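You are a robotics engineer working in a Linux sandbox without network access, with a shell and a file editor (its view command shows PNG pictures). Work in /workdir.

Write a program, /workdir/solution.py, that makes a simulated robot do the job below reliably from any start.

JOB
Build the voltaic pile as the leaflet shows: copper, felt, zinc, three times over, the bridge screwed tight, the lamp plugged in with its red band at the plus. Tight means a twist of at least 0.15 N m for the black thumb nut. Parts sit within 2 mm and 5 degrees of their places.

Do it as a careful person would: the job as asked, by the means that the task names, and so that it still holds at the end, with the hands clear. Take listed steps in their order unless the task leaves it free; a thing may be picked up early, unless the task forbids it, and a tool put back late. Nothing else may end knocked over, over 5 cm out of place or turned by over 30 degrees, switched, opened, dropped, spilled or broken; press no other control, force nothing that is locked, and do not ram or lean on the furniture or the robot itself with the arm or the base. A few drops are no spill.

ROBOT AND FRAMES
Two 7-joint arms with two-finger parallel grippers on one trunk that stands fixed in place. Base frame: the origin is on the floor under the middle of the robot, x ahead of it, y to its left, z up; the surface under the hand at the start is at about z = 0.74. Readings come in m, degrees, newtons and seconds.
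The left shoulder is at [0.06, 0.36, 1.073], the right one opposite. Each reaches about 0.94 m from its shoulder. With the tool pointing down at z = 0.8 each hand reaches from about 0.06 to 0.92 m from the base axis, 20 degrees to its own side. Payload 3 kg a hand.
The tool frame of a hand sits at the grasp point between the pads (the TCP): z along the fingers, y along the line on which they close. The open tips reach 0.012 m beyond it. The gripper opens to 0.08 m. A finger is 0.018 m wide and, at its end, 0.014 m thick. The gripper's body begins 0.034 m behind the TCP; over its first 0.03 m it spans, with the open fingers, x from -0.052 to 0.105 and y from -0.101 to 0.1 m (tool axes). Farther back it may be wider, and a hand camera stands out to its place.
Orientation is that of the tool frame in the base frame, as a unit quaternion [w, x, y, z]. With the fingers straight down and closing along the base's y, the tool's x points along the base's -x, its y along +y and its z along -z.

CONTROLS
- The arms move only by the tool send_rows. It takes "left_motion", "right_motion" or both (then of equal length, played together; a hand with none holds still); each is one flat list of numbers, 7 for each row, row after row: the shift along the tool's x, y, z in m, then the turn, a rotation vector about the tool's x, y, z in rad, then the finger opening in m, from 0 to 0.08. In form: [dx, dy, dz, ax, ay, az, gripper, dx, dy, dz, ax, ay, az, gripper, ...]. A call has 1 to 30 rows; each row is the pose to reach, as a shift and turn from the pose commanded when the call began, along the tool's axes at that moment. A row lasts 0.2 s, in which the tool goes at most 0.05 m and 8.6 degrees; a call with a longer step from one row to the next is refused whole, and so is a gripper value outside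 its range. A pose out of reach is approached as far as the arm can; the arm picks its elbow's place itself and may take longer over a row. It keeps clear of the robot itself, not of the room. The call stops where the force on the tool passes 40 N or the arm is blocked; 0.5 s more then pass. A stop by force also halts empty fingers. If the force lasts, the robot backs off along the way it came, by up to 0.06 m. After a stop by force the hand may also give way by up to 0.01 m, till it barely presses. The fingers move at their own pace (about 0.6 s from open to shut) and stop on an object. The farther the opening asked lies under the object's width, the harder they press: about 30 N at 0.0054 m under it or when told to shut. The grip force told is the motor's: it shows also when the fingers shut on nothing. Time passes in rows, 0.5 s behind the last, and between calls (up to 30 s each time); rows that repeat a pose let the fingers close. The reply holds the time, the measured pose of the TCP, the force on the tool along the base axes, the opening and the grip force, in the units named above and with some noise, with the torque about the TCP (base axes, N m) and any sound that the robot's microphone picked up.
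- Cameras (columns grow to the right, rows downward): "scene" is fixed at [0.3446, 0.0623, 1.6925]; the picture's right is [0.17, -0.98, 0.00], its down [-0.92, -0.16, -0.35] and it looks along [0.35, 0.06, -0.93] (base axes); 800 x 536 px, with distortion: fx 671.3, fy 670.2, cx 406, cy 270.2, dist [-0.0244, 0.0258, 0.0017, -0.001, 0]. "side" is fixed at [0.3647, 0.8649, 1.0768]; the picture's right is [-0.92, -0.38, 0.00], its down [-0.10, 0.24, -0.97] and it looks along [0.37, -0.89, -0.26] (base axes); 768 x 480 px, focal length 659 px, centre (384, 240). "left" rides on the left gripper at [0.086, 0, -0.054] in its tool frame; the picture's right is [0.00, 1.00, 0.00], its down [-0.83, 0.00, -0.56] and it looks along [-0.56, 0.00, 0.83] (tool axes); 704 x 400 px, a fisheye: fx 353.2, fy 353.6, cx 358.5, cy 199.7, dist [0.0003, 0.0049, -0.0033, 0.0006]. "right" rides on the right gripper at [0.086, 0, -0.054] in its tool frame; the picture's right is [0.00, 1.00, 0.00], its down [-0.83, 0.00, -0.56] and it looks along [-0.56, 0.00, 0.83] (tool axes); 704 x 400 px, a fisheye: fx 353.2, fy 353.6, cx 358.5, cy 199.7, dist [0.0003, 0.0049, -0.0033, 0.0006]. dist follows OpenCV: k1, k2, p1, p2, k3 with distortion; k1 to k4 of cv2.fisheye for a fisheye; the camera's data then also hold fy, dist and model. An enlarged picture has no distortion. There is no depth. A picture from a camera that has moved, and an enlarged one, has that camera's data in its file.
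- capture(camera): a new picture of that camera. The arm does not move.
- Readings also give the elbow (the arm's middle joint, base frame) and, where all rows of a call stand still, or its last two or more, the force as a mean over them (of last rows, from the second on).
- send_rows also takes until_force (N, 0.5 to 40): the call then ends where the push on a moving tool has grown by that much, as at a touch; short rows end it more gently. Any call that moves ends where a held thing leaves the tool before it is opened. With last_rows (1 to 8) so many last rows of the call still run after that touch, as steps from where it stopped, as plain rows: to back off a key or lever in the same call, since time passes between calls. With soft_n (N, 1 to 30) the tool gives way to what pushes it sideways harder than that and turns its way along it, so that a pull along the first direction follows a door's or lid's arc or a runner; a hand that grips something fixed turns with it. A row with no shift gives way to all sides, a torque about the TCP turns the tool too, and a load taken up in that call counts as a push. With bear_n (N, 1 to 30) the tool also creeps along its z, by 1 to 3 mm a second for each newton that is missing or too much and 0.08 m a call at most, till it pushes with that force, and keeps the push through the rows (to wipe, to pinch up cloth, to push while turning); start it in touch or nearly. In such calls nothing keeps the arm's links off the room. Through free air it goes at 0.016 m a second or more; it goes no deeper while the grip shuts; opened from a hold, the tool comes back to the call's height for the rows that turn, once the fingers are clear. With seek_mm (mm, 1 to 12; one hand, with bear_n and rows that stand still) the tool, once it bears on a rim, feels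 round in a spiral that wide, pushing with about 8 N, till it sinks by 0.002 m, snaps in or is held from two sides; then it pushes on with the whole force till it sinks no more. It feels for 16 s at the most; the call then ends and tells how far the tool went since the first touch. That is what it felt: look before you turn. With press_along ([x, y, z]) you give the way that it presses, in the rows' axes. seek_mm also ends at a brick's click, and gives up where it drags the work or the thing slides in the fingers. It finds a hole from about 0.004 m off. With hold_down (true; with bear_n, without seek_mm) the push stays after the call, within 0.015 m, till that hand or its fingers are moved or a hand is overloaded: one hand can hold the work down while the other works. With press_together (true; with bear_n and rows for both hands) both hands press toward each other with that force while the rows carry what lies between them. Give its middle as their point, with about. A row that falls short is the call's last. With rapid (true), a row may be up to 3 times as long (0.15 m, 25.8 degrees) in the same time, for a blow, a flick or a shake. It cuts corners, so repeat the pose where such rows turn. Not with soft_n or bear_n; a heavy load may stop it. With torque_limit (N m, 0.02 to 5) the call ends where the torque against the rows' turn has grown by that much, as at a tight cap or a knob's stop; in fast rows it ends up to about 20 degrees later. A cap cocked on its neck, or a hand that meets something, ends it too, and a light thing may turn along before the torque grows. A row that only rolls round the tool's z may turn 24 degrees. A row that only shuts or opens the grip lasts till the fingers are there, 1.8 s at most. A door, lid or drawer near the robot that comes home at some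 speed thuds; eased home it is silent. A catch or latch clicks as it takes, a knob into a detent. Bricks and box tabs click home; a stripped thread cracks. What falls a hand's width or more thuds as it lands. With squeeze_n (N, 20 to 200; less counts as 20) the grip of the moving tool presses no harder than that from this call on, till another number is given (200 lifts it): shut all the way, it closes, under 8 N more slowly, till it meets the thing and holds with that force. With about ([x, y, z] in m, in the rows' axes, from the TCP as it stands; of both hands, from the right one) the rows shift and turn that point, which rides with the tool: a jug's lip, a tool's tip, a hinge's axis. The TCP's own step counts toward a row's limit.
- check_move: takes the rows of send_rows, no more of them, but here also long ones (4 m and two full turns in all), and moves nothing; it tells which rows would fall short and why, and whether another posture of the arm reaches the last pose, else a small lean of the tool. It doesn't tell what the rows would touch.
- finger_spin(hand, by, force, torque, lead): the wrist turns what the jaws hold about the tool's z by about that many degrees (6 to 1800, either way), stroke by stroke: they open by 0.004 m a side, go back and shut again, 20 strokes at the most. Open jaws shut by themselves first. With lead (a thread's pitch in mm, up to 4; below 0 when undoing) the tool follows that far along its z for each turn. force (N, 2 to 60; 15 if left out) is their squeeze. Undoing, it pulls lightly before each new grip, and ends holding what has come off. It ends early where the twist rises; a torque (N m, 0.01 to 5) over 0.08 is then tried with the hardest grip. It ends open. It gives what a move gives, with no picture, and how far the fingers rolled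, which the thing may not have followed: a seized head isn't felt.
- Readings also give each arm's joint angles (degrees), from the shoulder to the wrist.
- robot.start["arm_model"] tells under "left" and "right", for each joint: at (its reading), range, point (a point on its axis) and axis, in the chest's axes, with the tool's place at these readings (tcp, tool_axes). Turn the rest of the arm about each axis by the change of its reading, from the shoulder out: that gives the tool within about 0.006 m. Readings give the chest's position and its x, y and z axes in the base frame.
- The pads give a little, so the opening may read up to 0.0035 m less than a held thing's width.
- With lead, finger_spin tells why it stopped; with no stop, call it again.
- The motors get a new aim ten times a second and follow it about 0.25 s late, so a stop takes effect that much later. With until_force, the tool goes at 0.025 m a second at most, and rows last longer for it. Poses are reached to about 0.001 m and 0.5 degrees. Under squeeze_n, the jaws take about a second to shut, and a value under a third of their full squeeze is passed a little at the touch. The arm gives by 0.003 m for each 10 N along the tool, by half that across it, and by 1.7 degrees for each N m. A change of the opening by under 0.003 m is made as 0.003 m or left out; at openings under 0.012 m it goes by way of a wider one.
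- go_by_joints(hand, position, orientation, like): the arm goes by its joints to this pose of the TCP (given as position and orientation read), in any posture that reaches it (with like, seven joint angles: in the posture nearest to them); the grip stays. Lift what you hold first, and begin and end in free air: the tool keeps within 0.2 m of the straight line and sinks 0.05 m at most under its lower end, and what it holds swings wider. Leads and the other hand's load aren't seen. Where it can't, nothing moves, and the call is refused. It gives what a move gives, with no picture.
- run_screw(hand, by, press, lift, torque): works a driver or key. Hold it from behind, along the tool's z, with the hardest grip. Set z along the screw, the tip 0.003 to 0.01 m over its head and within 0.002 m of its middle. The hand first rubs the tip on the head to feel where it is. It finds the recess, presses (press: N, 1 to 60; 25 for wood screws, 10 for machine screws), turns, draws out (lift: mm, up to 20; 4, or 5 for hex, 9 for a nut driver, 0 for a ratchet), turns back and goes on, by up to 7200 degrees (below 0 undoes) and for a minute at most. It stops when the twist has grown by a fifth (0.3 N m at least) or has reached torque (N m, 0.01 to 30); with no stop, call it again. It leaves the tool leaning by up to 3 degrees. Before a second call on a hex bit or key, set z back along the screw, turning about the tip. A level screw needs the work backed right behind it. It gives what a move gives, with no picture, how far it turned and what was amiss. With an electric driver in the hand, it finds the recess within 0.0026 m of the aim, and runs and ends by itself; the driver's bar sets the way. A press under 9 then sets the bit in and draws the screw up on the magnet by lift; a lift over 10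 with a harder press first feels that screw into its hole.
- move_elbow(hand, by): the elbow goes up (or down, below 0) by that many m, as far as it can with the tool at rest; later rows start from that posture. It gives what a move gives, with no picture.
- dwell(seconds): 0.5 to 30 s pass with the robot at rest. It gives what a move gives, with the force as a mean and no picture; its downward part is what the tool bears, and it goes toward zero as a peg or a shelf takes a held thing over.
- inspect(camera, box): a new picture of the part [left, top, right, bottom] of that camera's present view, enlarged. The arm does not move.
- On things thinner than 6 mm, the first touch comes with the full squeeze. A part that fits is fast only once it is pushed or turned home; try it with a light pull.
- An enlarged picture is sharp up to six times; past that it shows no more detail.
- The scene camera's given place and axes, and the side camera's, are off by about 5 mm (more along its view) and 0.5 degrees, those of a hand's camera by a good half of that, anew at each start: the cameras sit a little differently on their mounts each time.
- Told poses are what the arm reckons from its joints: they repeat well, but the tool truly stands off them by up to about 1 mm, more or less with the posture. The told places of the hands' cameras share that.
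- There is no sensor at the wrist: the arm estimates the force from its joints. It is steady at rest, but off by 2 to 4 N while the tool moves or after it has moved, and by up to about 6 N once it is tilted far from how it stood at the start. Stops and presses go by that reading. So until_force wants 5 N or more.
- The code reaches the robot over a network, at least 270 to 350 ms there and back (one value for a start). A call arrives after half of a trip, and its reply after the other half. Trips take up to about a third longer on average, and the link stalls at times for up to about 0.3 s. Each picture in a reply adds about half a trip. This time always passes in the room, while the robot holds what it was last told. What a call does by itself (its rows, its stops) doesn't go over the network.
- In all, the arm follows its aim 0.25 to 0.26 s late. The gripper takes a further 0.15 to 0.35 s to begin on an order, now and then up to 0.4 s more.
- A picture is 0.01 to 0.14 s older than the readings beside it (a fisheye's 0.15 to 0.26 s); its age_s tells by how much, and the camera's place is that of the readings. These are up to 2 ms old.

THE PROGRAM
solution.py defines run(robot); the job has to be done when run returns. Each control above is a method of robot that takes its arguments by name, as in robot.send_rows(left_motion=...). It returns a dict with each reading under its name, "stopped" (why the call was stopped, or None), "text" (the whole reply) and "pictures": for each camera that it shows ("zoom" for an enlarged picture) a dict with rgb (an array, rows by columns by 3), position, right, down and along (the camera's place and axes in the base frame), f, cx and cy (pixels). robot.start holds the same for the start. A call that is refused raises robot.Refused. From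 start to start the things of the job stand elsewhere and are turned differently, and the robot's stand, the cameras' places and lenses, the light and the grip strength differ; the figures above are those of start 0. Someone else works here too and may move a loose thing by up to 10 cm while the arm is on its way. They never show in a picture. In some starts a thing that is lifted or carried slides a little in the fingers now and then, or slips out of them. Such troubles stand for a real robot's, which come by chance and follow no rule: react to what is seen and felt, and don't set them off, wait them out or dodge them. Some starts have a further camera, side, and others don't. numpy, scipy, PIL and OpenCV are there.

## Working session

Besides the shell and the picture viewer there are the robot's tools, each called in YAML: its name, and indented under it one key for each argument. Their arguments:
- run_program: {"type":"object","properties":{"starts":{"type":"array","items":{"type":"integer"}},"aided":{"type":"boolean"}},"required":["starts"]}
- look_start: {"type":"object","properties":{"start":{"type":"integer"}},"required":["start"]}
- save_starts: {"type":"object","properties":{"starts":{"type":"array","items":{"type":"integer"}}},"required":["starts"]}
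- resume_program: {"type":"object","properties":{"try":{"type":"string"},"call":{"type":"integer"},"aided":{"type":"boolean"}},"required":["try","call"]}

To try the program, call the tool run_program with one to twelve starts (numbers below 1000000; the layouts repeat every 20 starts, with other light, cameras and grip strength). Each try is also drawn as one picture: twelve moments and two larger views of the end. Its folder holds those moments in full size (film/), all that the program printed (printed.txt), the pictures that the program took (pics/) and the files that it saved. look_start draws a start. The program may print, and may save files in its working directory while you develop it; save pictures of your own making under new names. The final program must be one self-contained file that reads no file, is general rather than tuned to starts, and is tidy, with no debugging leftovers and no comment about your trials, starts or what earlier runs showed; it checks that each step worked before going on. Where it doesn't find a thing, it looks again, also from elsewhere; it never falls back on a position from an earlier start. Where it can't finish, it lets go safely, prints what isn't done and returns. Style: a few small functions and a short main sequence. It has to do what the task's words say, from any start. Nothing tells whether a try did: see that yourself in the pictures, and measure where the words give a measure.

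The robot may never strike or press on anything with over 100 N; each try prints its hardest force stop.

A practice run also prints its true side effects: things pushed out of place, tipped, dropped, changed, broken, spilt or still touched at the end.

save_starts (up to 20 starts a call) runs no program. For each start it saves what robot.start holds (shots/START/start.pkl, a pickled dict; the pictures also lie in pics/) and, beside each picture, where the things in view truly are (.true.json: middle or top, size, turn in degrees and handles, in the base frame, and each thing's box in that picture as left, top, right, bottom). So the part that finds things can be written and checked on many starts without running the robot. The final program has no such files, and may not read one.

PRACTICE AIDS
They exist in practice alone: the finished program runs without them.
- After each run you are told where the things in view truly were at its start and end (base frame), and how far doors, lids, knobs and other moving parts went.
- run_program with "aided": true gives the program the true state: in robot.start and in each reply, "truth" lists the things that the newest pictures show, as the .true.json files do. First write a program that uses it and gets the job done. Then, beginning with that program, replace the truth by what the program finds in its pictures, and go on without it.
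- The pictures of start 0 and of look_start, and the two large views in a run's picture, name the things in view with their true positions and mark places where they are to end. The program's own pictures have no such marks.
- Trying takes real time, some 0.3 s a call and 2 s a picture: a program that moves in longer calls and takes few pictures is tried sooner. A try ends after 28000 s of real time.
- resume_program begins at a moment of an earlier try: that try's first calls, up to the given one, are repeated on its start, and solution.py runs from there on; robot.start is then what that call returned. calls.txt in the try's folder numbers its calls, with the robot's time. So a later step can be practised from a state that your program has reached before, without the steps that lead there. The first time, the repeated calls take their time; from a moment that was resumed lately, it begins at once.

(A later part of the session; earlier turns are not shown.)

```bash
cd /workdir/dev; cat p4_arm.py p5_bench.py
```

```text
# ---------------------------------------------------------------- one arm and its camera

CLEAR = TABLE + 0.1     # nothing of the kit reaches this height


def hand_pose(position, yaw, lean=0):
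    """The tool pointing down. At yaw 0 its camera is on the robot's side; lean lifts the camera's side."""
    return pose(position) @ turn("z", yaw) @ turn("y", 180 + lean)


def parked(sign):
    return hand_pose((0.38, 0.03 + 0.41 * sign, 1.0), -30 * sign)


def hand_shape(jaws):
    """Points on the fingers, palm, camera and wrist, in the tool frame."""
    j = jaws / 2
    sheets = [(-9, 9, j - 3, j + 14.5, 12), (-9, 9, j, j + 16, -7), (-10, 10, j, j + 27, -20),
              (-21, 21, 0, 101, -34), (-31, -31, 0, 101, -50), (31, 31, 0, 101, -50), (-52, -28, 0, 18, -43),
              (38, 66, 0, 5, -76), (74, 74, 0, 13, -61), (84, 84, 0, 13, -54), (94, 94, 0, 13, -47), (102, 102, 0, 13, -57),
              (109, 109, 0, 13, -68)]
    points = [(x, y * side, z) for x0, x1, y0, y1, z in sheets for side in (1, -1)
              for x in np.linspace(x0, x1, int(np.ceil((x1 - x0) / 9)) + 1)
              for y in np.linspace(y0, y1, int(np.ceil((y1 - y0) / 9)) + 1)]
    wrist = [(r * np.cos(a), r * np.sin(a), z) for r, z in ((48, -100), (65, -125), (70, -160), (70, -200), (70, -240))
             for a in np.arange(0, 6.2, 0.26)]
    return np.array(points + wrist) * MM


class Arm:
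    def __init__(self, robot, side):
        self.robot, self.side, self.sign = robot, side, 1 if side == "left" else -1
        self.shoulder = np.add(robot.start["chest position"], [0.06, 0.36 * self.sign, 0])
        self.base, self.fix, self.wood = np.eye(4), np.eye(4), None
        self.jaws, self.load, self.held, self.width = 80, None, None, 0     # of the part in the hand: kind, pose, width
        self.note(robot.start)
        self.lens = View(robot.start["pictures"][side])
        self.mount = inv(self.pose) @ self.lens.told

    def note(self, reply):
        w, x, y, z = reply[self.side + "_orientation"]
        self.pose = self.base @ pose(reply[self.side + "_position"], Rotation.from_quat([x, y, z, w]).as_matrix())
        self.opening, self.reply = reply[self.side + "_opening"] / MM, reply

    def bearing(self, point):
        ahead = point - self.shoulder
        return np.degrees(np.arctan2(ahead[..., 1], ahead[..., 0]))

    def twist(self, T):
        """How far the wrist is turned from the middle of its range, and the yaw counted from that middle."""
        middle = self.bearing(T[..., :3, 3]) - 45 * self.sign
        twist = (heading(T) - middle + 180) % 360 - 180
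        return twist, middle + twist

    def strain(self, T):
        """How awkward each pose is for the arm; infinite where it is out of reach."""
        along = T[..., :3, 2]
        flange = T[..., :3, 3] - 0.207 * along - self.shoulder
        wrist = flange - 0.088 * unit(flange - along * np.sum(flange * along, -1, keepdims=True))
        stretch = np.linalg.norm(wrist, axis=-1)
        fold = np.arccos(np.minimum(1, (stretch ** 2 + 0.0476) / (0.7856 * stretch)))
        slope = (np.arcsin(unit(wrist)[..., 2]) - fold - 0.21)[..., None]      # of the forearm, with the elbow up
        bend = np.sum(along * (unit(wrist * [1, 1, 0]) * np.sin(slope) - Z * np.cos(slope)), -1)
        tilt = angle(along, -Z)
        twist = abs(self.twist(T)[0]) + 0.6 * tilt
        to_other = np.minimum(*(np.linalg.norm((point - parked(-self.sign)[:3, 3]) * [1, 1, 0], axis=-1)
                                for point in (T[..., :3, 3], flange + self.shoulder)))
        cost = (twist / 120) ** 2 + (tilt / 25) ** 2 + 3 * ramp(stretch, 0.69, 0.712) ** 2 + 3 * ramp(to_other, 0.25, 0.19)
        return np.where((twist < 155) & (tilt < 62) & (stretch < 0.712) & (bend > 0.22) & (to_other > 0.19), cost, np.inf)

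    def send(self, poses, start, **options):
        """Plays the poses as rows; tells whether the call ran to its end."""
        steps = inv(start) @ np.array(poses)
        rows = np.column_stack([steps[:, :3, 3], Rotation.from_matrix(steps[:, :3, :3]).as_rotvec(),
                                np.full(len(steps), self.jaws * MM)])
        self.note(self.robot.send_rows(**{self.side + "_motion": rows.ravel().tolist()}, **options))
        stopped = self.reply["stopped"] or ""
        if "left the tool" in stopped:
            self.note(self.robot.dwell(seconds=1.5))
        if self.load and self.opening < 0.7 * self.width:
            self.load = None
            self.grip(self.width + 12)
            raise Mishap("the part slipped out of the fingers")
        return not stopped

    def move(self, goal, pace=40, **options):
        """Goes straight to the goal at pace mm a row, turning the way that the wrist allows."""
        start = self.pose
        if gap(start, goal)[1] < 0.35:
            goal = pose(goal[:3, 3], start[:3, :3])
        spin = self.twist(goal)[1] - self.twist(start)[1]
        way, lean = difference(start, goal)[:3], difference(start, turn("z", -spin) @ goal)[3:]
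        n = int(np.ceil(max(np.linalg.norm(way) / pace, (abs(spin) + np.linalg.norm(lean)) / 8, 0.1)))
        poses = [nudge(nudge(start, [*way * s, *lean * s]), [0, 0, 0, 0, 0, spin * s]) for s in np.arange(n + 1) / n]
        poses += [poses[-1]] * 4
        batch = 6 if np.linalg.norm(lean) > 32 else 18 if abs(spin) > 90 else 30
        for i in range(0, n, batch):
            if i and not options:
                self.lift_elbow()
            if not self.send(poses[i + 1:i + 1 + batch], poses[i], **options):
                return False
        return True

    def rise(self, height, pace=40, **options):
        return self.move(shift(z=height) @ self.pose, pace, **options)

    def press(self, force, rows, **options):
        """Pushes straight down with that force."""
        self.send([self.pose] * rows, self.pose, bear_n=force, press_along=(-self.pose[2, :3]).tolist(), **options)

    def height_over(self, T):
        return (self.pose[2, 3] - T[2, 3]) / MM

    def underside(self, T):
        """The height of the lowest point of the hand and its load."""
        lowest = carry(T, hand_shape(self.jaws))[:, 2].min()
        return min(lowest, carry(T @ self.held, np.vstack(solids(self.load)))[:, 2].min()) if self.load else lowest

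    def reach(self, goal):
        for pace in (30 if self.load else 45, 20):
            self.move(goal, pace)
            if (gap(self.pose, goal) < 4).all():
                return
        self.retreat()
        raise Mishap(f"the {self.side} hand didn't get where it was sent")

    def retreat(self):
        """Takes an arm that is stuck, or whose wrist has flipped over, back to the posture in which it began."""
        home = np.array([0.5, 0.25 * self.sign, 1.0])
        self.rise(max(0, CLEAR - self.underside(self.pose)) / MM)
        self.move(pose(0.6 * home + 0.4 * self.pose[:3, 3], self.pose[:3, :3]))
        if self.underside(self.pose) > CLEAR + 0.04:
            with suppress(self.robot.Refused):
                self.note(self.robot.go_by_joints(hand=self.side, position=home.tolist(), orientation=[0, 0, 1, 0],
                                                  like=self.robot.start[self.side + "_joint angles"]))

    def lift_elbow(self):
        """The elbow wanders sideways with use, where it could meet a wall."""
        ahead = unit((self.pose[:3, 3] - 0.2 * self.pose[:3, 2] - self.shoulder) * [1, 1, 0])
        if abs(np.cross(ahead, self.reply[self.side + "_elbow"] - self.shoulder)[2]) > 0.055:
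            self.note(self.robot.move_elbow(hand=self.side, by=0.3))

    def travel(self, goal, jaws=None):
        """Goes to the goal by a way that leads over everything on the table; empty jaws open on the way."""
        height = CLEAR + max(T[2, 3] - self.underside(T) for T in (self.pose, goal))
        up, over = (shift(z=max(0, height - T[2, 3]) / MM) @ T for T in (self.pose, goal))
        far = apart(self.pose, goal) > 8 or gap(self.pose, goal)[1] > 8
        if far and gap(up, self.pose)[0] > 3:
            self.reach(up)
        if far:
            self.lift_elbow()
        if jaws and not self.load:
            self.jaws = jaws
        if far and gap(over, goal)[0] > 3:
            self.reach(over)
        self.reach(goal)

    def grip(self, opening):
        self.jaws = opening
        self.send([self.pose] * 2, self.pose)

    def spin(self, force):
        """Screws what is between the jaws down by up to two turns. Gives the fingers' turn, and whether it got hard."""
        self.note(self.robot.finger_spin(hand=self.side, by=720, force=force, torque=TWIST, lead=PITCH))
        self.load, self.jaws = None, self.opening
        return self.reply.get("fingers rolled", 0), bool(re.search("twist|too hard", self.reply["stopped"] or ""))

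    def let_go(self):
        opening, self.load = min(80, self.opening + (16 if self.load == "felt" else 10)), None
        self.grip(opening)

    def park(self):
        if gap(self.pose, parked(self.sign))[0] > 20:
            self.travel(parked(self.sign))

    def watch(self, point, distance=280, yaw=0, lean=20):
        """Brings the camera to face the point from so many mm away, more slantwise where the reach is short."""
        for slant in sorted(range(-28, 44, 4), key=abs):
            T = turn("z", self.bearing(point)) @ turn("y", -slant) @ hand_pose((0, 0, 0), yaw, lean)
            camera = T @ self.mount
            T[:3, 3] = point - unit(camera[:3, 2] - 0.15 * camera[:3, 1]) * distance * MM - camera[:3, 3]
            T[2, 3] += max(0, CLEAR - self.underside(T))
            if self.strain(T) < 4 + abs(slant) / 4:
                return self.travel(T, 80)
        raise Mishap(f"the {self.side} camera can't be brought there")

    def look(self, point=None, radius=None):
        """The whole picture, or an enlarged one of what lies within radius mm of the point."""
        if point is None:
            picture = self.robot.capture(camera=self.side)["pictures"][self.side]
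        else:
            self.lens.pose = self.pose @ self.mount @ self.fix
            distance = np.linalg.norm(point - self.lens.pose[:3, 3]) / MM
            half = np.clip(self.lens.focal[0] * np.arctan2(radius, distance), 30, 199)
            middle = np.clip(self.lens.project(point), half, self.lens.size - half)
            box = [int(edge) for edge in (*middle - half, *middle + half)]
            picture = self.robot.inspect(camera=self.side, box=box)["pictures"]["zoom"]
        return View(picture, self.base, self.fix, self.wood)

    def look_at(self, model, T):
        return self.look(model.centre(T), min(130, 1.3 * max(model.half) + 10))


def calibrate(arm, stand):
    """Finds how the camera truly sits on the hand, from five views of the stand. Gives the stand's pose."""
    views = []
    for distance, yaw, lean in ((244, 0, 0), (222, -60, 0), (240, 0, 30), (233, 30, -10), (220, 60, 25)):
        arm.watch(stand[:3, 3], distance, yaw - 20 * arm.sign, lean)
        views.append(arm.look(stand[:3, 3], 120))
    for spread in (5, 2, 1, 1):
        seen = []
        for view in views:
            view.pose = view.told @ arm.fix
            reaches = np.array([2, 1.4, 1, 0.6, 0.4, 0.3]) * (spread + 1)
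            seen.append(inv(view.pose) @ fit(view, MODELS["stand"], stand, np.full(6, spread), reaches)[0])

        def misses(x):
            fix, place = nudge(np.eye(4), x[:6]), nudge(stand, [*x[6:9], 0, 0, x[9]])
            errors = [difference(place, view.told @ fix @ T) * [1, 1, 1, 2, 2, 2] for view, T in zip(views, seen)]
            return np.concatenate([*errors, x[:3] / 30, x[3:6] / 3])

        x = least_squares(misses, np.zeros(10), loss="soft_l1", f_scale=0.3).x
        arm.fix, stand = nudge(np.eye(4), x[:6]), nudge(stand, [*x[6:9], 0, 0, x[9]])
    if abs(misses(x)).mean() > 0.5:
        arm.fix = np.eye(4)
        raise Mishap("the views of the stand don't agree")
    lift = shift(z=(TABLE - stand[2, 3]) / MM + STAND_TOP)
    arm.base = lift @ arm.base
    arm.note(arm.reply)
    return lift @ stand


# ---------------------------------------------------------------- what stands and lies where

@dataclass(eq=False)
class Part:
    kind: str
    pose: np.ndarray
    quality: float = 1.0

    def has_strayed(self):
        model = MODELS[self.kind]
        return abs(model.level(self.pose) - model.levels[0]) > 2

    def overlaps(self, other):
        a, b = MODELS[self.kind], MODELS[other.kind]
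        return np.hypot(*(a.centre(self.pose) - b.centre(other.pose))[:2]) < 0.7 * (min(a.half[:2]) + min(b.half[:2])) * MM


def leaflet_steps():
    """The parts in the order in which they go on, each with its seat on the stand."""
    steps, height = [], PLATE_TOP
    for kind in ("copper", "felt", "zinc") * 3:
        steps.append(Part(kind, shift(POST_X, 0, height)))
        height += 2 * MODELS[kind].half[2]
    steps.append(Part("bridge", shift((POST_X + STUD_X) / 2, 0, height)))
    steps += [Part("nut", shift(x, 0, height + 4)) for x in (POST_X, STUD_X)]
    return steps + [Part("plug", shift(SOCKET_X))]


class Relief:
    """The heights of the things on the table. Behind them the leaflet leans back from x = wall."""
    CORNER, CELL = np.array([0.1, -0.9]), 2 * MM

    def __init__(self, things, wall=2):
        heights = np.full((900, 550), TABLE, np.float32)
        for points in sorted(things, key=lambda points: points[:, 2].max()):
            cv2.fillConvexPoly(heights, cv2.convexHull(self.cells(points)), points[:, 2].max())
        slope = TABLE + 1.25 * (self.CORNER[0] + np.arange(550) * self.CELL - wall)
        heights = np.maximum(heights, slope.astype(np.float32))
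        small, large = (cv2.getStructuringElement(cv2.MORPH_ELLIPSE, (n, n)) for n in (3, 7))
        self.layers = [cv2.dilate(heights, small), cv2.dilate(heights, large), cv2.erode(heights, large)]

    def cells(self, points):
        return np.clip((points[..., :2] - self.CORNER) / self.CELL + 0.5, 0, (549, 899)).astype(np.int32)

    def room(self, poses, points):
        """For each pose, the least height of the points over the things (mm), taken a little wider than they are,
        much wider, and narrower."""
        points = carry(poses.astype(np.float32), points.astype(np.float32))
        col, row = np.moveaxis(self.cells(points), -1, 0)
        return [(points[..., 2] - layer[row, col]).min(-1) / MM for layer in self.layers]


class Bench:
    """The two arms, and all that they have seen."""

    def __init__(self, robot):
        self.arms = [Arm(robot, "left"), Arm(robot, "right")]
        self.todo, self.placed, self.loose, self.lost = leaflet_steps(), [], [], Counter()
        self.stand, self.holder, self.boards, self.pegs, self.wall = None, None, [], [], 1.0
        self.arm, self.aim, self.failed, self.tight = None, None, [], False
        self.last_seen = np.array([0.65, -0.4])

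    def use(self, arm):
        for other in self.arms:
            if other is not arm:
                other.park()
        self.arm = arm
        return arm

    def arm_for(self, point):
        return self.arms[int(point[1] < 0.1)]

    def get_ready(self):
        for arm in self.arms:
            self.use(arm).watch(np.array([0.47, 0.2 * arm.sign, TABLE]))
            arm.wood = arm.look().wood
            self.stand = keep_trying(lambda: calibrate(arm, self.find_stand(arm)), 3)
        self.search()
        self.note_boards()
        if self.holder is None:
            raise Mishap("the bridge isn't to be seen")
        self.use(self.arm_for(self.holder[:3, 3])).watch(self.holder[:3, 3], 170)
        self.check_holder(self.arm)

    def find_stand(self, arm):
        for x, y, yaw in ((0.65, 0.08, 0), (0.6, -0.05, 30), (0.6, 0.2, -30), (0.5, 0.08, 0)):
            spot = np.array([x, y, TABLE])
            arm.watch(spot, 300, yaw)
            for T in detect(arm.look(), MODELS["stand"], spot, 280):
                T = levelled(T)
                T, share = best_fit(arm.look_at(MODELS["stand"], T), MODELS["stand"], T, np.array([3, 3, 3, 1, 1, 2]), enough=0.5)
                if share > 0.35:
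                    return levelled(T)
        raise Mishap("the stand isn't to be seen")

    def check_stand(self, arm):
        """Measures the stand anew, and looks for it if it is gone. Gives the motion from its old pose to the new."""
        model, old = MODELS["stand"], self.stand
        T, share = best_fit(arm.look_at(model, old), model, old, np.array([2, 2, 0.2, 0.05, 0.05, 1]), enough=0.35)
        self.stand = T if share > 0.3 else self.find_stand(arm)
        self.stand[2, 3] = old[2, 3]
        return self.stand @ inv(old)

    def check_holder(self, arm):
        """Measures the plug's holder anew, unless it is hidden. Gives the motion from its old pose to the new."""
        model, old = MODELS["holder"], self.holder
        T, share = best_fit(arm.look(old[:3, 3], 45), model, old, np.array([5, 5, 0.5, 0.05, 0.05, 3]))
        self.holder = T if share > 0.5 else old
        return self.holder @ inv(old)

    def free_spot(self, arm):
        """A pose of the hand, upright, over bare table."""
        relief, spots = self.relief(), [np.array([x, y * arm.sign, TABLE]) for x in (0.47, 0.41) for y in (0.2, 0.1, 0.3)]
        spot = max(spots, key=lambda spot: relief.room(pose(spot), np.vstack([drum(r) for r in range(0, 110, 10)]))[1])
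        return hand_pose(spot, arm.bearing(spot))

    def over_stand(self, x, height, arms):
        """The arm that best reaches that point over the stand's middle line, and its pose with the jaws across the line."""
        hands = [hand_pose((self.stand @ shift(x, 0, height))[:3, 3], heading(self.stand) + yaw) for yaw in (0, 180)]
        return min(product(arms, hands), key=lambda way: (way[0].strain(way[1]), abs(way[0].twist(way[1])[0])))

    def missing(self):
        known = [part.kind for part in self.loose] + [arm.load for arm in self.arms]
        return Counter(step.kind for step in self.todo) - Counter(known)

    def search(self):
        """Looks the table over, beginning where something was last seen, till all parts are accounted for."""
        inner = product((0.54, 0.73), (-0.32, -0.14, 0.04, 0.22, 0.4))
        outer = product((0.37, 0.63, 0.8), (-0.38, -0.22, -0.05, 0.13, 0.31, 0.5))
        for spots, yaw in (([self.last_seen] * bool(self.boards), 0), (inner, 0), (outer, 40)):
            for spot in sorted(spots, key=lambda spot: np.linalg.norm((spot - self.last_seen) * [1, 2])):
                self.lost &= self.missing()
                if self.missing() == self.lost:
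                    return
                with suppress(Mishap):
                    self.scan(np.array([*spot, TABLE]), yaw)
        self.lost = self.missing()

    def scan(self, spot, yaw):
        """Renews what is known of the loose parts round a spot."""
        arm = self.use(self.arm_for(spot))
        arm.watch(spot, yaw=yaw * -arm.sign)
        view, found = arm.look(spot, 150), []
        for kind in Counter(step.kind for step in self.todo):
            for T in detect(view, MODELS[kind], spot, 150):
                known = [part for part in self.loose if part.kind == kind and apart(part.pose, T) < 6 and part.quality > 0.6]
                if known or self.on_post(T):
                    found += known
                else:
                    found += [part for part in [self.look_closely(kind, T)] if part.quality > 0.45]
        found += [part for part in self.loose if apart(part.pose, pose(spot)) > 90]
        self.loose = []
        for part in sorted(found, key=lambda part: -part.quality):
            if self.missing()[part.kind] and not any(map(part.overlaps, self.loose)):
                self.loose.append(part)

    def look_closely(self, kind, T):
        """The part as an enlarged picture shows it at or near the pose."""
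        model, floor = MODELS[kind], Relief([carry(self.stand, block(110, 60)), *self.boards])
        view = self.arm.look_at(model, T)
        T, quality = identify(view, model, T)
        while floor.room(T, model.body())[2] < -0.3:     # a picture tells the distance least well
            T = shift(*unit(view.pose[:3, 3] - T[:3, 3]) / 2) @ T
        return Part(kind, T, quality)

    def on_post(self, T):
        return any(apart(T, self.stand @ shift(x)) < 15 for x in (POST_X, STUD_X))

    def note_boards(self):
        """The boards, their pegs and the plug's holder are where the parts first lie on them."""
        for part in self.loose:
            foot = pose([*part.pose[:2, 3], TABLE])
            if part.kind == "bridge":
                foot = foot @ turn("z", (heading(part.pose) + 90) % 180 - 90)
                self.holder = foot @ shift(-119, -4.5, HOLDER_TOP) @ turn("z", 90)
                self.boards += [carry(foot @ shift(-50, 15), block(111, 91, BOARD_TOP)), carry(self.holder, block(15, 22))]
                self.pegs += [carry(foot @ shift(x), block(3.5, 17, 23)) for x in (-26.5, 21.5)]
            elif part.kind in ("copper", "felt", "zinc"):
                self.boards.append(carry(foot, block(38, 38, BOARD_TOP)))
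                self.pegs.append(carry(foot, drum(11, 21)))
        self.wall = max([points[:, 0].max() + 0.012 for points in self.boards] + [self.stand[0, 3] + 0.11])

    def relief(self, without=None):
        things = [carry(self.stand, block(110, 60)), carry(self.stand @ shift(STUD_X), drum(8, 46.5))]
        things += [carry(self.stand @ shift(x), drum(4, POST_TOP)) for x in (POST_X, STUD_X)]
        things += [carry(self.stand @ step.pose, solid) for step in self.placed for solid in solids(step.kind)]
        things += [carry(part.pose, solid) for part in self.loose if part is not without for solid in solids(part.kind)]
        wall = max([self.wall] + [part.pose[0, 3] + 0.022 for part in [*self.loose, without] if part])
        return Relief(things + self.boards + self.pegs, wall)


def keep_trying(action, times):
    for _ in range(times - 1):
        try:
            return action()
        except Mishap as mishap:
            print(f"Trying again: {mishap}.")
    return action()


# ---------------------------------------------------------------- choosing hands and grips

def grips(kind):
    """The ways to hold a part: poses of the tool in the part's frame, and how little each one is liked."""
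    model, ways = MODELS[kind], []

    def add(jaws, lean, bite, aside=0.0, dislike=0.0):     # the fingertips go bite mm past the part's middle
        grip = shift(*model.middle) @ jaws @ turn("y", 180 + lean) @ shift(aside, 0, bite - 12)
        ways.append((grip, dislike + 0.2 * abs(bite - 3.5) + abs(aside) / 5 + abs(jaws[0, 3]) / MM / 20))

    if kind == "plug":
        for yaw, lean, bite in product(range(0, 360, 90), range(0, 360, 10), (5.5, 3, 0.5)):
            add(turn("z", yaw), lean, bite, dislike=yaw % 180 > 0)
        for roll, lean in product((90, -90), range(0, 360, 15)):     # by its rim, clear of the lamp and the pins
            add(turn("x", roll), lean, -max(5.5, 3.5 + 9.5 * abs(np.cos(np.radians(lean)))))
    else:
        holds = {"bridge": [shift(x) for x in (0, -5, 5, -38, 38)], "nut": [np.eye(4), turn("y", 180)]}
        for jaws, lean in product(holds.get(kind, [np.eye(4)]), range(-50, 60, 10)):
            low = (model.half[2] - 1 - 4 * abs(np.sin(np.radians(lean)))) / np.cos(np.radians(lean))
            bite, aside = (3.5, 3) if kind == "nut" else (4, 5)
            add(jaws, lean, bite)
            add(jaws, lean, min(bite - 1, low), aside * np.sign(lean))     # with the tips' corners, off a flat top
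    return map(np.array, zip(*ways))


def jaws_for(kind, grip):
    """The opening that clears the part."""
    model = MODELS[kind]
    across = abs(grip[..., :3, 1]) if model.symmetry > 1 else Y
    return 2 * across @ model.half + 8


class Route:
    """The ways to get a part to its seat. It may be put down and taken anew on the bare table in front,
    to change hands or the grip, and the plug also upright in its holder."""

    def __init__(self, bench, step, source=None):
        self.bench, self.kind, self.relief = bench, step.kind, bench.relief(source)
        model = MODELS[step.kind]
        tips = (0, 10, -10) if step.kind == "nut" else (0,)     # set down so tipped, a nut falls onto its side or collar
        self.turns = np.array([turn("z", a) @ turn("y", tip) for tip in tips for a in range(0, 360, max(model.symmetry, 15))])
        self.tipped = np.where(self.turns[:, 2, 2:3] < 0.99, np.inf, 0)
        seat = step.pose if step.kind in ("nut", "plug") else shift(step.pose[0, 3] / MM, 0, POST_TOP - ON_POST)
        stops = [("seat", bench.stand @ seat)]
        if step.kind == "plug":
            stops += [("holder", bench.holder @ shift(z=3) @ turn("z", a)) for a in (0, 180)]
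        for y in (-0.18, 0.03, 0.24):
            spots = [pose((x, y, TABLE)) for x in (0.47, 0.41)]
            free = [T for T in spots if self.relief.room(T, np.vstack([drum(r) for r in range(0, 70, 10)]))[1] > -1]
            places = [T @ turn("z", a) @ rest for T, rest in product(free[:1], model.rests) for a in model.turnings(rest, 30)]
            stops += [("table", T) for T in places if model.level(T) < 1]
        self.names, self.stops = np.array([name for name, _ in stops]), np.array([T for _, T in stops])
        self.grips, dislikes = grips(step.kind)
        costs = np.array([self.stop_costs(arm, self.grips) for arm in bench.arms])     # arm, stop, turn, grip
        put, take = costs.min(2), (costs + self.tipped).min(2)
        self.to_go = np.where(self.names == "seat", 0, np.inf)
        for _ in range(4):
            self.in_hand = (put + self.to_go[:, None]).min(1) + dislikes
            self.to_go = np.minimum(self.to_go, 6 + (take + self.in_hand[:, None]).min((0, 2)))

    def costs(self, arm, places, grips):
        """How awkward it is to hold the part at each place, in each of its like turns, with each grip."""
        hands = places[:, None, None] @ self.turns[:, None] @ grips
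        costs = arm.strain(hands)
        jaws = np.broadcast_to(jaws_for(self.kind, grips).round(), costs.shape)
        for opening in np.unique(jaws):
            open_to = np.isfinite(costs) & (jaws == opening)
            close, wide, _ = self.relief.room(hands[open_to], hand_shape(opening))
            costs[open_to] += np.where(close > 0.4, 2 * ramp(wide, 0.4, -2) + 0.5 * ramp(wide, 4, 0), np.inf)
        failures = [(np.linalg.norm(hands[..., :3, 3] - T[:3, 3], axis=-1) < 0.02) & (angle(hands[..., :3, 0], T[:3, 0]) < 25)
                    for side, T in self.bench.failed if side == arm.side]
        return costs + 3 * sum(failures) ** 2

    def stop_costs(self, arm, grips):
        costs = self.costs(arm, self.stops, grips) + 2 * np.isinf(self.tipped)
        tilt = angle(grips[:, :3, 2], -Z)
        centred = np.linalg.norm(grips[:, :2, 3], axis=1) < 2 * MM
        costs[0] += np.where((tilt < 4) & centred if self.kind == "nut" else tilt < 32, self.tipped, np.inf)
        return costs

    def best_pick(self, part):
        """The cost, the arm and the grip for taking the part from where it lies."""
        costs = np.array([self.costs(arm, part.pose[None], self.grips)[0] for arm in self.bench.arms])
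        costs += self.in_hand[:, None] + self.tipped
        arm, copy, grip = np.unravel_index(costs.argmin(), costs.shape)
        return costs.min(), self.bench.arms[arm], self.turns[copy] @ self.grips[grip]

    def best_stop(self, arm):
        """Where the part in the hand should go next: the stop's name and the part's pose there."""
        costs = self.stop_costs(arm, inv(arm.held)[None])[..., 0] + self.to_go[:, None]
        stop, copy = np.unravel_index(costs.argmin(), costs.shape)
        return (self.names[stop], self.stops[stop] @ self.turns[copy]) if np.isfinite(costs.min()) else (None, None)
```

```bash
cd /workdir/dev; cat p6_job.py; cat dbg.py
```

```text
# ---------------------------------------------------------------- taking and putting down

def pick_up(bench, step):
    """Takes a part for this step, with the hand and the grip that serve best."""
    bench.search()
    routes = {part: Route(bench, step, part) for part in bench.loose if part.kind == step.kind}
    if not routes:
        bench.lost.clear()
        raise Mishap(f"no {step.kind} is to be seen")
    part = min(routes, key=lambda part: routes[part].best_pick(part)[0] - 100 * part.has_strayed())
    route, bench.last_seen = routes[part], part.pose[:2, 3]
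    bench.loose.remove(part)
    for yaw in (0, 40, -40, 0):
        cost, arm, grip = route.best_pick(part)
        if np.isfinite(cost):
            bench.aim = arm.side, part.pose @ grip
            bench.use(arm).travel(shift(z=60) @ part.pose @ grip, jaws_for(step.kind, grip))
        else:
            bench.use(bench.arm_for(part.pose[:3, 3])).watch(part.pose[:3, 3], 150, yaw, 0)
        expected, part = part.pose, bench.look_closely(step.kind, part.pose)
        if part.quality < 0.27:
            raise Mishap(f"the {step.kind} is no longer where it was")
        part.pose = MODELS[step.kind].turned_like(part.pose, expected)
        if np.isfinite(cost) and (gap(expected, part.pose) < (4, 6)).all():
            return close_on(arm, part, grip)
    raise Mishap(f"no hand can take the {step.kind} where it lies")


def close_on(arm, part, grip):
    model, hand, width = MODELS[part.kind], part.pose @ grip, arm.jaws - 8
    arm.move(shift(z=25) @ hand, 20, until_force=15)
    if not arm.move(hand, 5, until_force=8) and gap(arm.pose, hand)[0] > 2:
        arm.rise(30)
        raise Mishap(f"the hand met something on its way to the {part.kind}")
    arm.grip(0)
    if not (-11 if part.kind == "felt" else -4.5) < arm.opening - width < 2:
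        arm.grip(width + 8)
        raise Mishap(f"the fingers didn't close well on the {part.kind}")
    arm.load, arm.held, arm.width = part.kind, inv(arm.pose) @ part.pose, arm.opening
    if model.symmetry == 1:
        arm.held = arm.held @ turn("z", heading(inv(arm.held)))
    arm.held[1, 3] -= model.centre(arm.held)[1]
    arm.rise(20, 5)


def check_load(arm):
    """Measures how the part sits between the fingers. Tells whether it was seen."""
    model = MODELS[arm.load].squashed(arm.opening + 0.3) if arm.load == "felt" else MODELS[arm.load]
    expected, axes = arm.pose @ arm.held, arm.pose[:3, :3]
    view = arm.look_at(model, expected)
    T, share = best_fit(view, model, expected, np.array([3, 0.7, 3, 0.5, 8, 0.5]), axes)
    unturned = fit(view, model, pose(T[:3, 3], expected[:3, :3]), (1, 0.7, 1, 0.05, 0.05, 0.05), axes=axes)
    if gap(expected, T)[1] < 4 and unturned[1] > share - 0.05:
        T, share = unturned
    seen = min(share, paint_match(view, model, T)[1]) > 0.35
    arm.held = inv(arm.pose) @ T if seen else arm.held
    return seen


def hover(bench, arm, step):
    """Brings the part over its next stop and measures both. Gives the stop's name and the part's pose there."""
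    above = shift(z=49)
    for slack in (1, 1, 1.5, 2):
        name, place = Route(bench, step).best_stop(arm)
        if name is None:
            break
        bench.aim = arm.side, place @ inv(arm.held)
        arm.travel(above @ place @ inv(arm.held))
        if not check_load(arm):
            break
        if name == "seat":
            place = bench.check_stand(arm) @ place
        elif name == "holder":
            place = bench.check_holder(arm) @ place
        if (gap(arm.pose, above @ place @ inv(arm.held)) / slack < (3 if arm.load == "nut" else 6, 4)).all():
            return name, place
    return None, None


def approach(arm, hand, height):
    """Goes down in two stages, so that the arm settles just short of that height over the hand's pose."""
    for more in (15, 3):
        if not arm.move(shift(z=height + more) @ hand, 8, until_force=12):
            arm.rise(20)
            raise Mishap(f"the {arm.load} met something too soon")


def thread(arm, hand, at_least):
    """Lowers the part to the hand's pose. If it sticks more than at_least mm short, feels for the way in."""
    arm.move(hand, 3, until_force=10)
    for _ in range(2):
        if arm.height_over(hand) > at_least:
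            arm.press(6, 3, seek_mm=2)
    if arm.height_over(hand) > at_least:
        arm.rise(25, 5)
        raise Mishap(f"the {arm.load} caught on the way in")


def lay_down(bench, arm, place=None):
    """Puts the part on the table, at the given pose or else on any free spot."""
    hand = place @ inv(arm.held) if place is not None else bench.free_spot(arm)
    arm.travel(shift(z=12 - (arm.underside(hand) - TABLE) / MM) @ hand)
    arm.rise(-13, 1, until_force=6)
    T = levelled(arm.pose @ arm.held, 30)
    bench.loose.append(Part(arm.load, shift(z=-MODELS[arm.load].level(T)) @ T))
    arm.let_go()


def stand_in_holder(bench, arm, place):
    hand = place @ inv(arm.held)
    approach(arm, hand, PIN - 3)
    thread(arm, hand, 4)
    arm.let_go()
    bench.loose.append(Part("plug", shift(z=-3) @ place))


# ---------------------------------------------------------------- building

def slip_on(bench, arm, step, hand):
    """Threads a disc or the bridge on, and takes it as far down as the hand can go."""
    approach(arm, hand, ON_POST)
    if step.kind == "felt":     # the grip pinches its hole, so it slides down by itself
        thread(arm, hand, 4)
    else:
        depths = np.arange(0, POST_TOP - ON_POST - step.pose[2, 3] / MM, 0.5)
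        room = bench.relief().room(np.array([shift(z=-depth) @ hand for depth in depths]), hand_shape(arm.opening + 6))[0]
        depth = depths[room > 2.5].max(initial=0)
        thread(arm, shift(z=-depth) @ hand, depth + 1)
    arm.let_go()


def screw_on(bench, arm, step, hand):
    approach(arm, hand, THREAD)
    arm.move(shift(z=3) @ hand, 1.5, until_force=6)
    bench.tight = tighten(arm, hand)


def tighten(arm, hand):
    """Runs the nut down, lightly at first, till the full twist has twice failed to turn it. Tells whether it came to that."""
    height, firm = arm.height_over(hand), 0
    for _ in range(12):
        rolled, hard = arm.spin(15 if height > 1.5 else 40)
        height = max(0, height - rolled / 360 * PITCH)
        firm += hard and rolled < 25 and height < 1.5
        if firm == 2:
            return True
        arm.move(shift(z=height) @ hand, 5, until_force=10)
    return False


def plug_in(bench, arm, step, hand):
    approach(arm, hand, PIN)
    thread(arm, hand, PIN - 2)
    for force, sideways in ((28, 4), (30, 2)):
        arm.press(force, 12, soft_n=sideways)
        if "snap" in arm.reply.get("heard", ""):
            break
    arm.let_go()


def drive_home(bench, step):
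    """Finishes a part that has stuck short of its seat: turns a nut on, pushes anything else with the fingertips."""
    x, z = POST_X if step.kind == "bridge" else step.pose[0, 3] / MM, step.pose[2, 3] / MM
    height = {"nut": z + 17, "plug": 24}.get(step.kind, max(z + 2 * MODELS[step.kind].half[2] + 12, POST_TOP - 32))
    arm, hand = bench.over_stand(x, height, bench.arms)
    bench.use(arm).travel(shift(z=POST_TOP + 45 - height) @ hand)
    hand = bench.check_stand(arm) @ hand
    arm.travel(shift(z=POST_TOP + 16 - height) @ hand, 38 if step.kind == "nut" else 14)
    reached = arm.move(hand, 1.5, until_force=30 if step.kind == "plug" else 12)
    bench.tight = step.kind == "nut" and reached and tighten(arm, hand)


def is_seated(bench, step):
    """Looks, from up to three sides, whether the part sits on the stand as it should."""
    model, arm = MODELS[step.kind], bench.arm
    arm.rise(max(0, 65 + 20 * (step.kind == "plug") - arm.height_over(bench.stand @ step.pose)))
    for yaw in (None, -30, 40):
        if yaw:
            arm.watch((bench.stand @ step.pose)[:3, 3], 170, yaw * arm.sign, 0)
            bench.check_stand(arm)
        seat = bench.stand @ step.pose
        view = arm.look_at(model, seat)
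        T, share = fit(view, model, seat, (0.7, 0.7, 3, 1, 1, 2), (4, 2.5, 1.5, 1, 0.6))
        if min(share, paint_match(view, model, T)[1]) > 0.42 and apart(T, seat) < 4 and abs(difference(seat, T)[2]) < 3:
            return bench.tight or step.kind != "nut"
    return False


def has_arrived(bench, step):
    """Tells whether a part that has just left the hand is in its place. If it lies nowhere else, it is driven home."""
    bench.last_seen, missing = bench.arm.pose[:2, 3], bench.missing()[step.kind]
    if missing == bench.lost[step.kind] or apart(bench.arm.pose, bench.stand @ step.pose) > 80:
        return False
    if attempt(is_seated, bench, step):
        return True
    bench.search()
    if bench.missing()[step.kind] < missing:
        return False
    for _ in range(2):
        attempt(drive_home, bench, step)
        if attempt(is_seated, bench, step):
            return True
    raise Mishap(f"the {step.kind} is neither in its place nor anywhere else to be seen")


def advance(bench, step):
    """Takes the part one stop further: to its seat on the stand, or to where it can be gripped better."""
    arm = bench.arm
    name, place = hover(bench, arm, step)
    if name == "seat":
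        {"nut": screw_on, "plug": plug_in}.get(step.kind, slip_on)(bench, arm, step, place @ inv(arm.held))
    else:
        (stand_in_holder if name == "holder" else lay_down)(bench, arm, place)


def attempt(action, bench, step):
    """Gives the action's result; a mishap is told, and the pose that led to it is avoided from then on."""
    try:
        return action(bench, step)
    except Mishap as mishap:
        print(f"Step {len(bench.placed) + 1}: {mishap}.")
        bench.failed += [bench.aim] if bench.aim else []


def install(bench, step):
    """Does one step of the leaflet; after a mishap it is taken up again from how things then lie."""
    bench.failed, bench.tight = [], False
    for _ in range(14):
        if not bench.arm.load:
            attempt(pick_up, bench, step)
        if bench.arm.load:
            attempt(advance, bench, step)
            if has_arrived(bench, step):
                return
    raise Mishap(f"the {step.kind} wouldn't go on")


def draw_nearer(bench):
    """Slides the stand a little toward the robot by its stud, if its sockets are out of easy reach."""
    sockets = (bench.stand @ shift(SOCKET_X, 0, 20))[:3, 3]
    if min(arm.strain(hand_pose(sockets, arm.bearing(sockets))) for arm in bench.arms) < 3.2:
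        return
    arm, hand = bench.over_stand(STUD_X, 33, [bench.arm_for(bench.holder[:3, 3])])
    bench.use(arm).travel(shift(z=77) @ hand, 32)
    hand = bench.check_stand(arm) @ hand
    arm.travel(shift(z=50) @ hand, 32)
    if arm.move(hand, 8, until_force=8):
        arm.grip(0)
        way = shift(*unit((arm.shoulder - sockets) * [1, 1, 0]) * 38)
        arm.move(way @ arm.pose, 4, until_force=25)
        bench.stand = way @ bench.stand
        arm.grip(32)
    arm.rise(75)
    bench.check_stand(arm)


def clear_hands(bench):
    for arm in sorted(bench.arms, key=lambda arm: -arm.pose[0, 3]):
        with suppress(Mishap):
            if arm.load:
                lay_down(bench, arm)
        with suppress(Mishap):
            arm.park()


def run(robot):
    bench = Bench(robot)
    try:
        bench.get_ready()
        draw_nearer(bench)
        while bench.todo:
            install(bench, bench.todo[0])
            bench.placed.append(bench.todo.pop(0))
    except (Mishap, robot.Refused) as mishap:
        print(f"Giving up: {mishap}.")
    clear_hands(bench)
    print("Not done: " + ", ".join(step.kind for step in bench.todo) + "." if bench.todo else "The pile is built.")


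# ==== debug harness
import sys,functools,time as _t
np.set_printoptions(suppress=True,precision=2,linewidth=250)
_truth=[]; _log=[None]; _n=[0]; _clock=[0,0]
def log(*a):
    if _log[0] is None: _log[0]=open('log.txt','w')
    print(f'[{_clock[1]} {_clock[0]:.0f}s]',*a,file=_log[0],flush=True)
def show(T): return f"{(T[:3,3]*1e3).round(1)} y{heading(T):.1f} t{angle(T[:3,2],Z):.1f}"
def _name(m): return next((k for k,v in MODELS.items() if v.half==m.half and v.spots==m.spots),'?')
def _overlay(view,model,T,tag):
    im=np.clip(view.image,0,255).astype(np.uint8).copy()
    p,o,vis=edge_points(view,model.edges,T)
    for u in view.project(p)[vis]:
        if abs(u).max()<5000: cv2.circle(im,(int(round(u[0]*16)),int(round(u[1]*16))),16,(0,255,0),-1,cv2.LINE_AA,4)
    cv2.imwrite(f'o{_clock[1]:03d}_{tag}.jpg',im[...,::-1])
def _wrapfit(f):
    def g(view,model,start,*a,**k):
        T,q=f(view,model,start,*a,**k); who=sys._getframe(1).f_code.co_name
        if who not in('settle','best_fit','calibrate','look_closely','identify'):
            pm=paint_match(view,model,T)[1] if model.paint is not None else 0
            log('  fit',who,_name(model),show(T),f'q{q:.2f} p{pm:.2f} d',difference(start,T).round(1)); _overlay(view,model,T,f'{who}_{_name(model)}_{q:.2f}')
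        return T,q
    return g
fit,best_fit=map(_wrapfit,(fit,best_fit))
_lc=Bench.look_closely; _la=Arm.look_at; _lastview=[None]
def _la2(s,*a): _lastview[0]=_la(s,*a); return _lastview[0]
Arm.look_at=_la2
def look_closely(b,kind,T):
    model=MODELS[kind]; p=_lc(b,kind,T); view=_lastview[0]; who=sys._getframe(1).f_code.co_name
    U,q=(p.pose,p.quality) if p else (T,0)
    log('  fit',who,kind,show(U),f'q{q:.2f} p{paint_match(view,model,U)[1]:.2f} d',difference(T,model.turned_like(U,T)).round(1)); _overlay(view,model,U,f'{who}_{kind}_{q:.2f}')
    return p
Bench.look_closely=look_closely
_print=print
def print(*a,**k):
    _print(*a,**k)
    if 'file' not in k: log('PRINT',*a)
class _Spy:
    def __init__(s,r): s.r=r; s.start=r.start; s.Refused=r.Refused
    def __getattr__(s,name):
        def call(**k):
            out=getattr(s.r,name)(**k); _clock[1]+=1; _clock[0]=out.get('clock',_clock[0])
            side=k.get('hand') or ('left' if 'left_motion' in k else 'right' if 'right_motion' in k else None)
            if 'truth' in out: _truth[:]=[out['truth']]
            if side:
                f=sys._getframe(1); names=[]
                while f and len(names)<6:
                    if f.f_code.co_name not in('_send2','send','move','<genexpr>','reach','rise','<lambda>'): names.append(f.f_code.co_name)
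                    f=f.f_back
                log(side[0].upper(),'<'.join(names[:2]),np.round(np.array(out[side+'_position'])*1e3,1),'F',out[side+'_ft_force'],'o',round(out[side+'_opening']*1e3,1),out[side+'_grasp_force'],{a:b for a,b in k.items() if 'motion' not in a and a not in('hand','press_along')} or '',(out['stopped'] or '')[:110],out.get('heard',''),out.get('fingers rolled',''),'E%.0f'%(out[side+'_elbow'][1]*1e3))
            return out
        return call
_run=run
def run(robot):
    t0=_t.process_time(); _run(_Spy(robot)); log('cpu',_t.process_time()-t0)
_bp=Route.best_pick; _bs=Route.best_stop
def _bs2(s,arm):
    n,T=_bs(s,arm); log('STOP',s.kind,n,T is not None and show(T@inv(arm.held))); return n,T
Route.best_stop=_bs2
_inst=install
def install(b,step):
    log('==== step',len(b.placed)+1,step.kind); return _inst(b,step)
```

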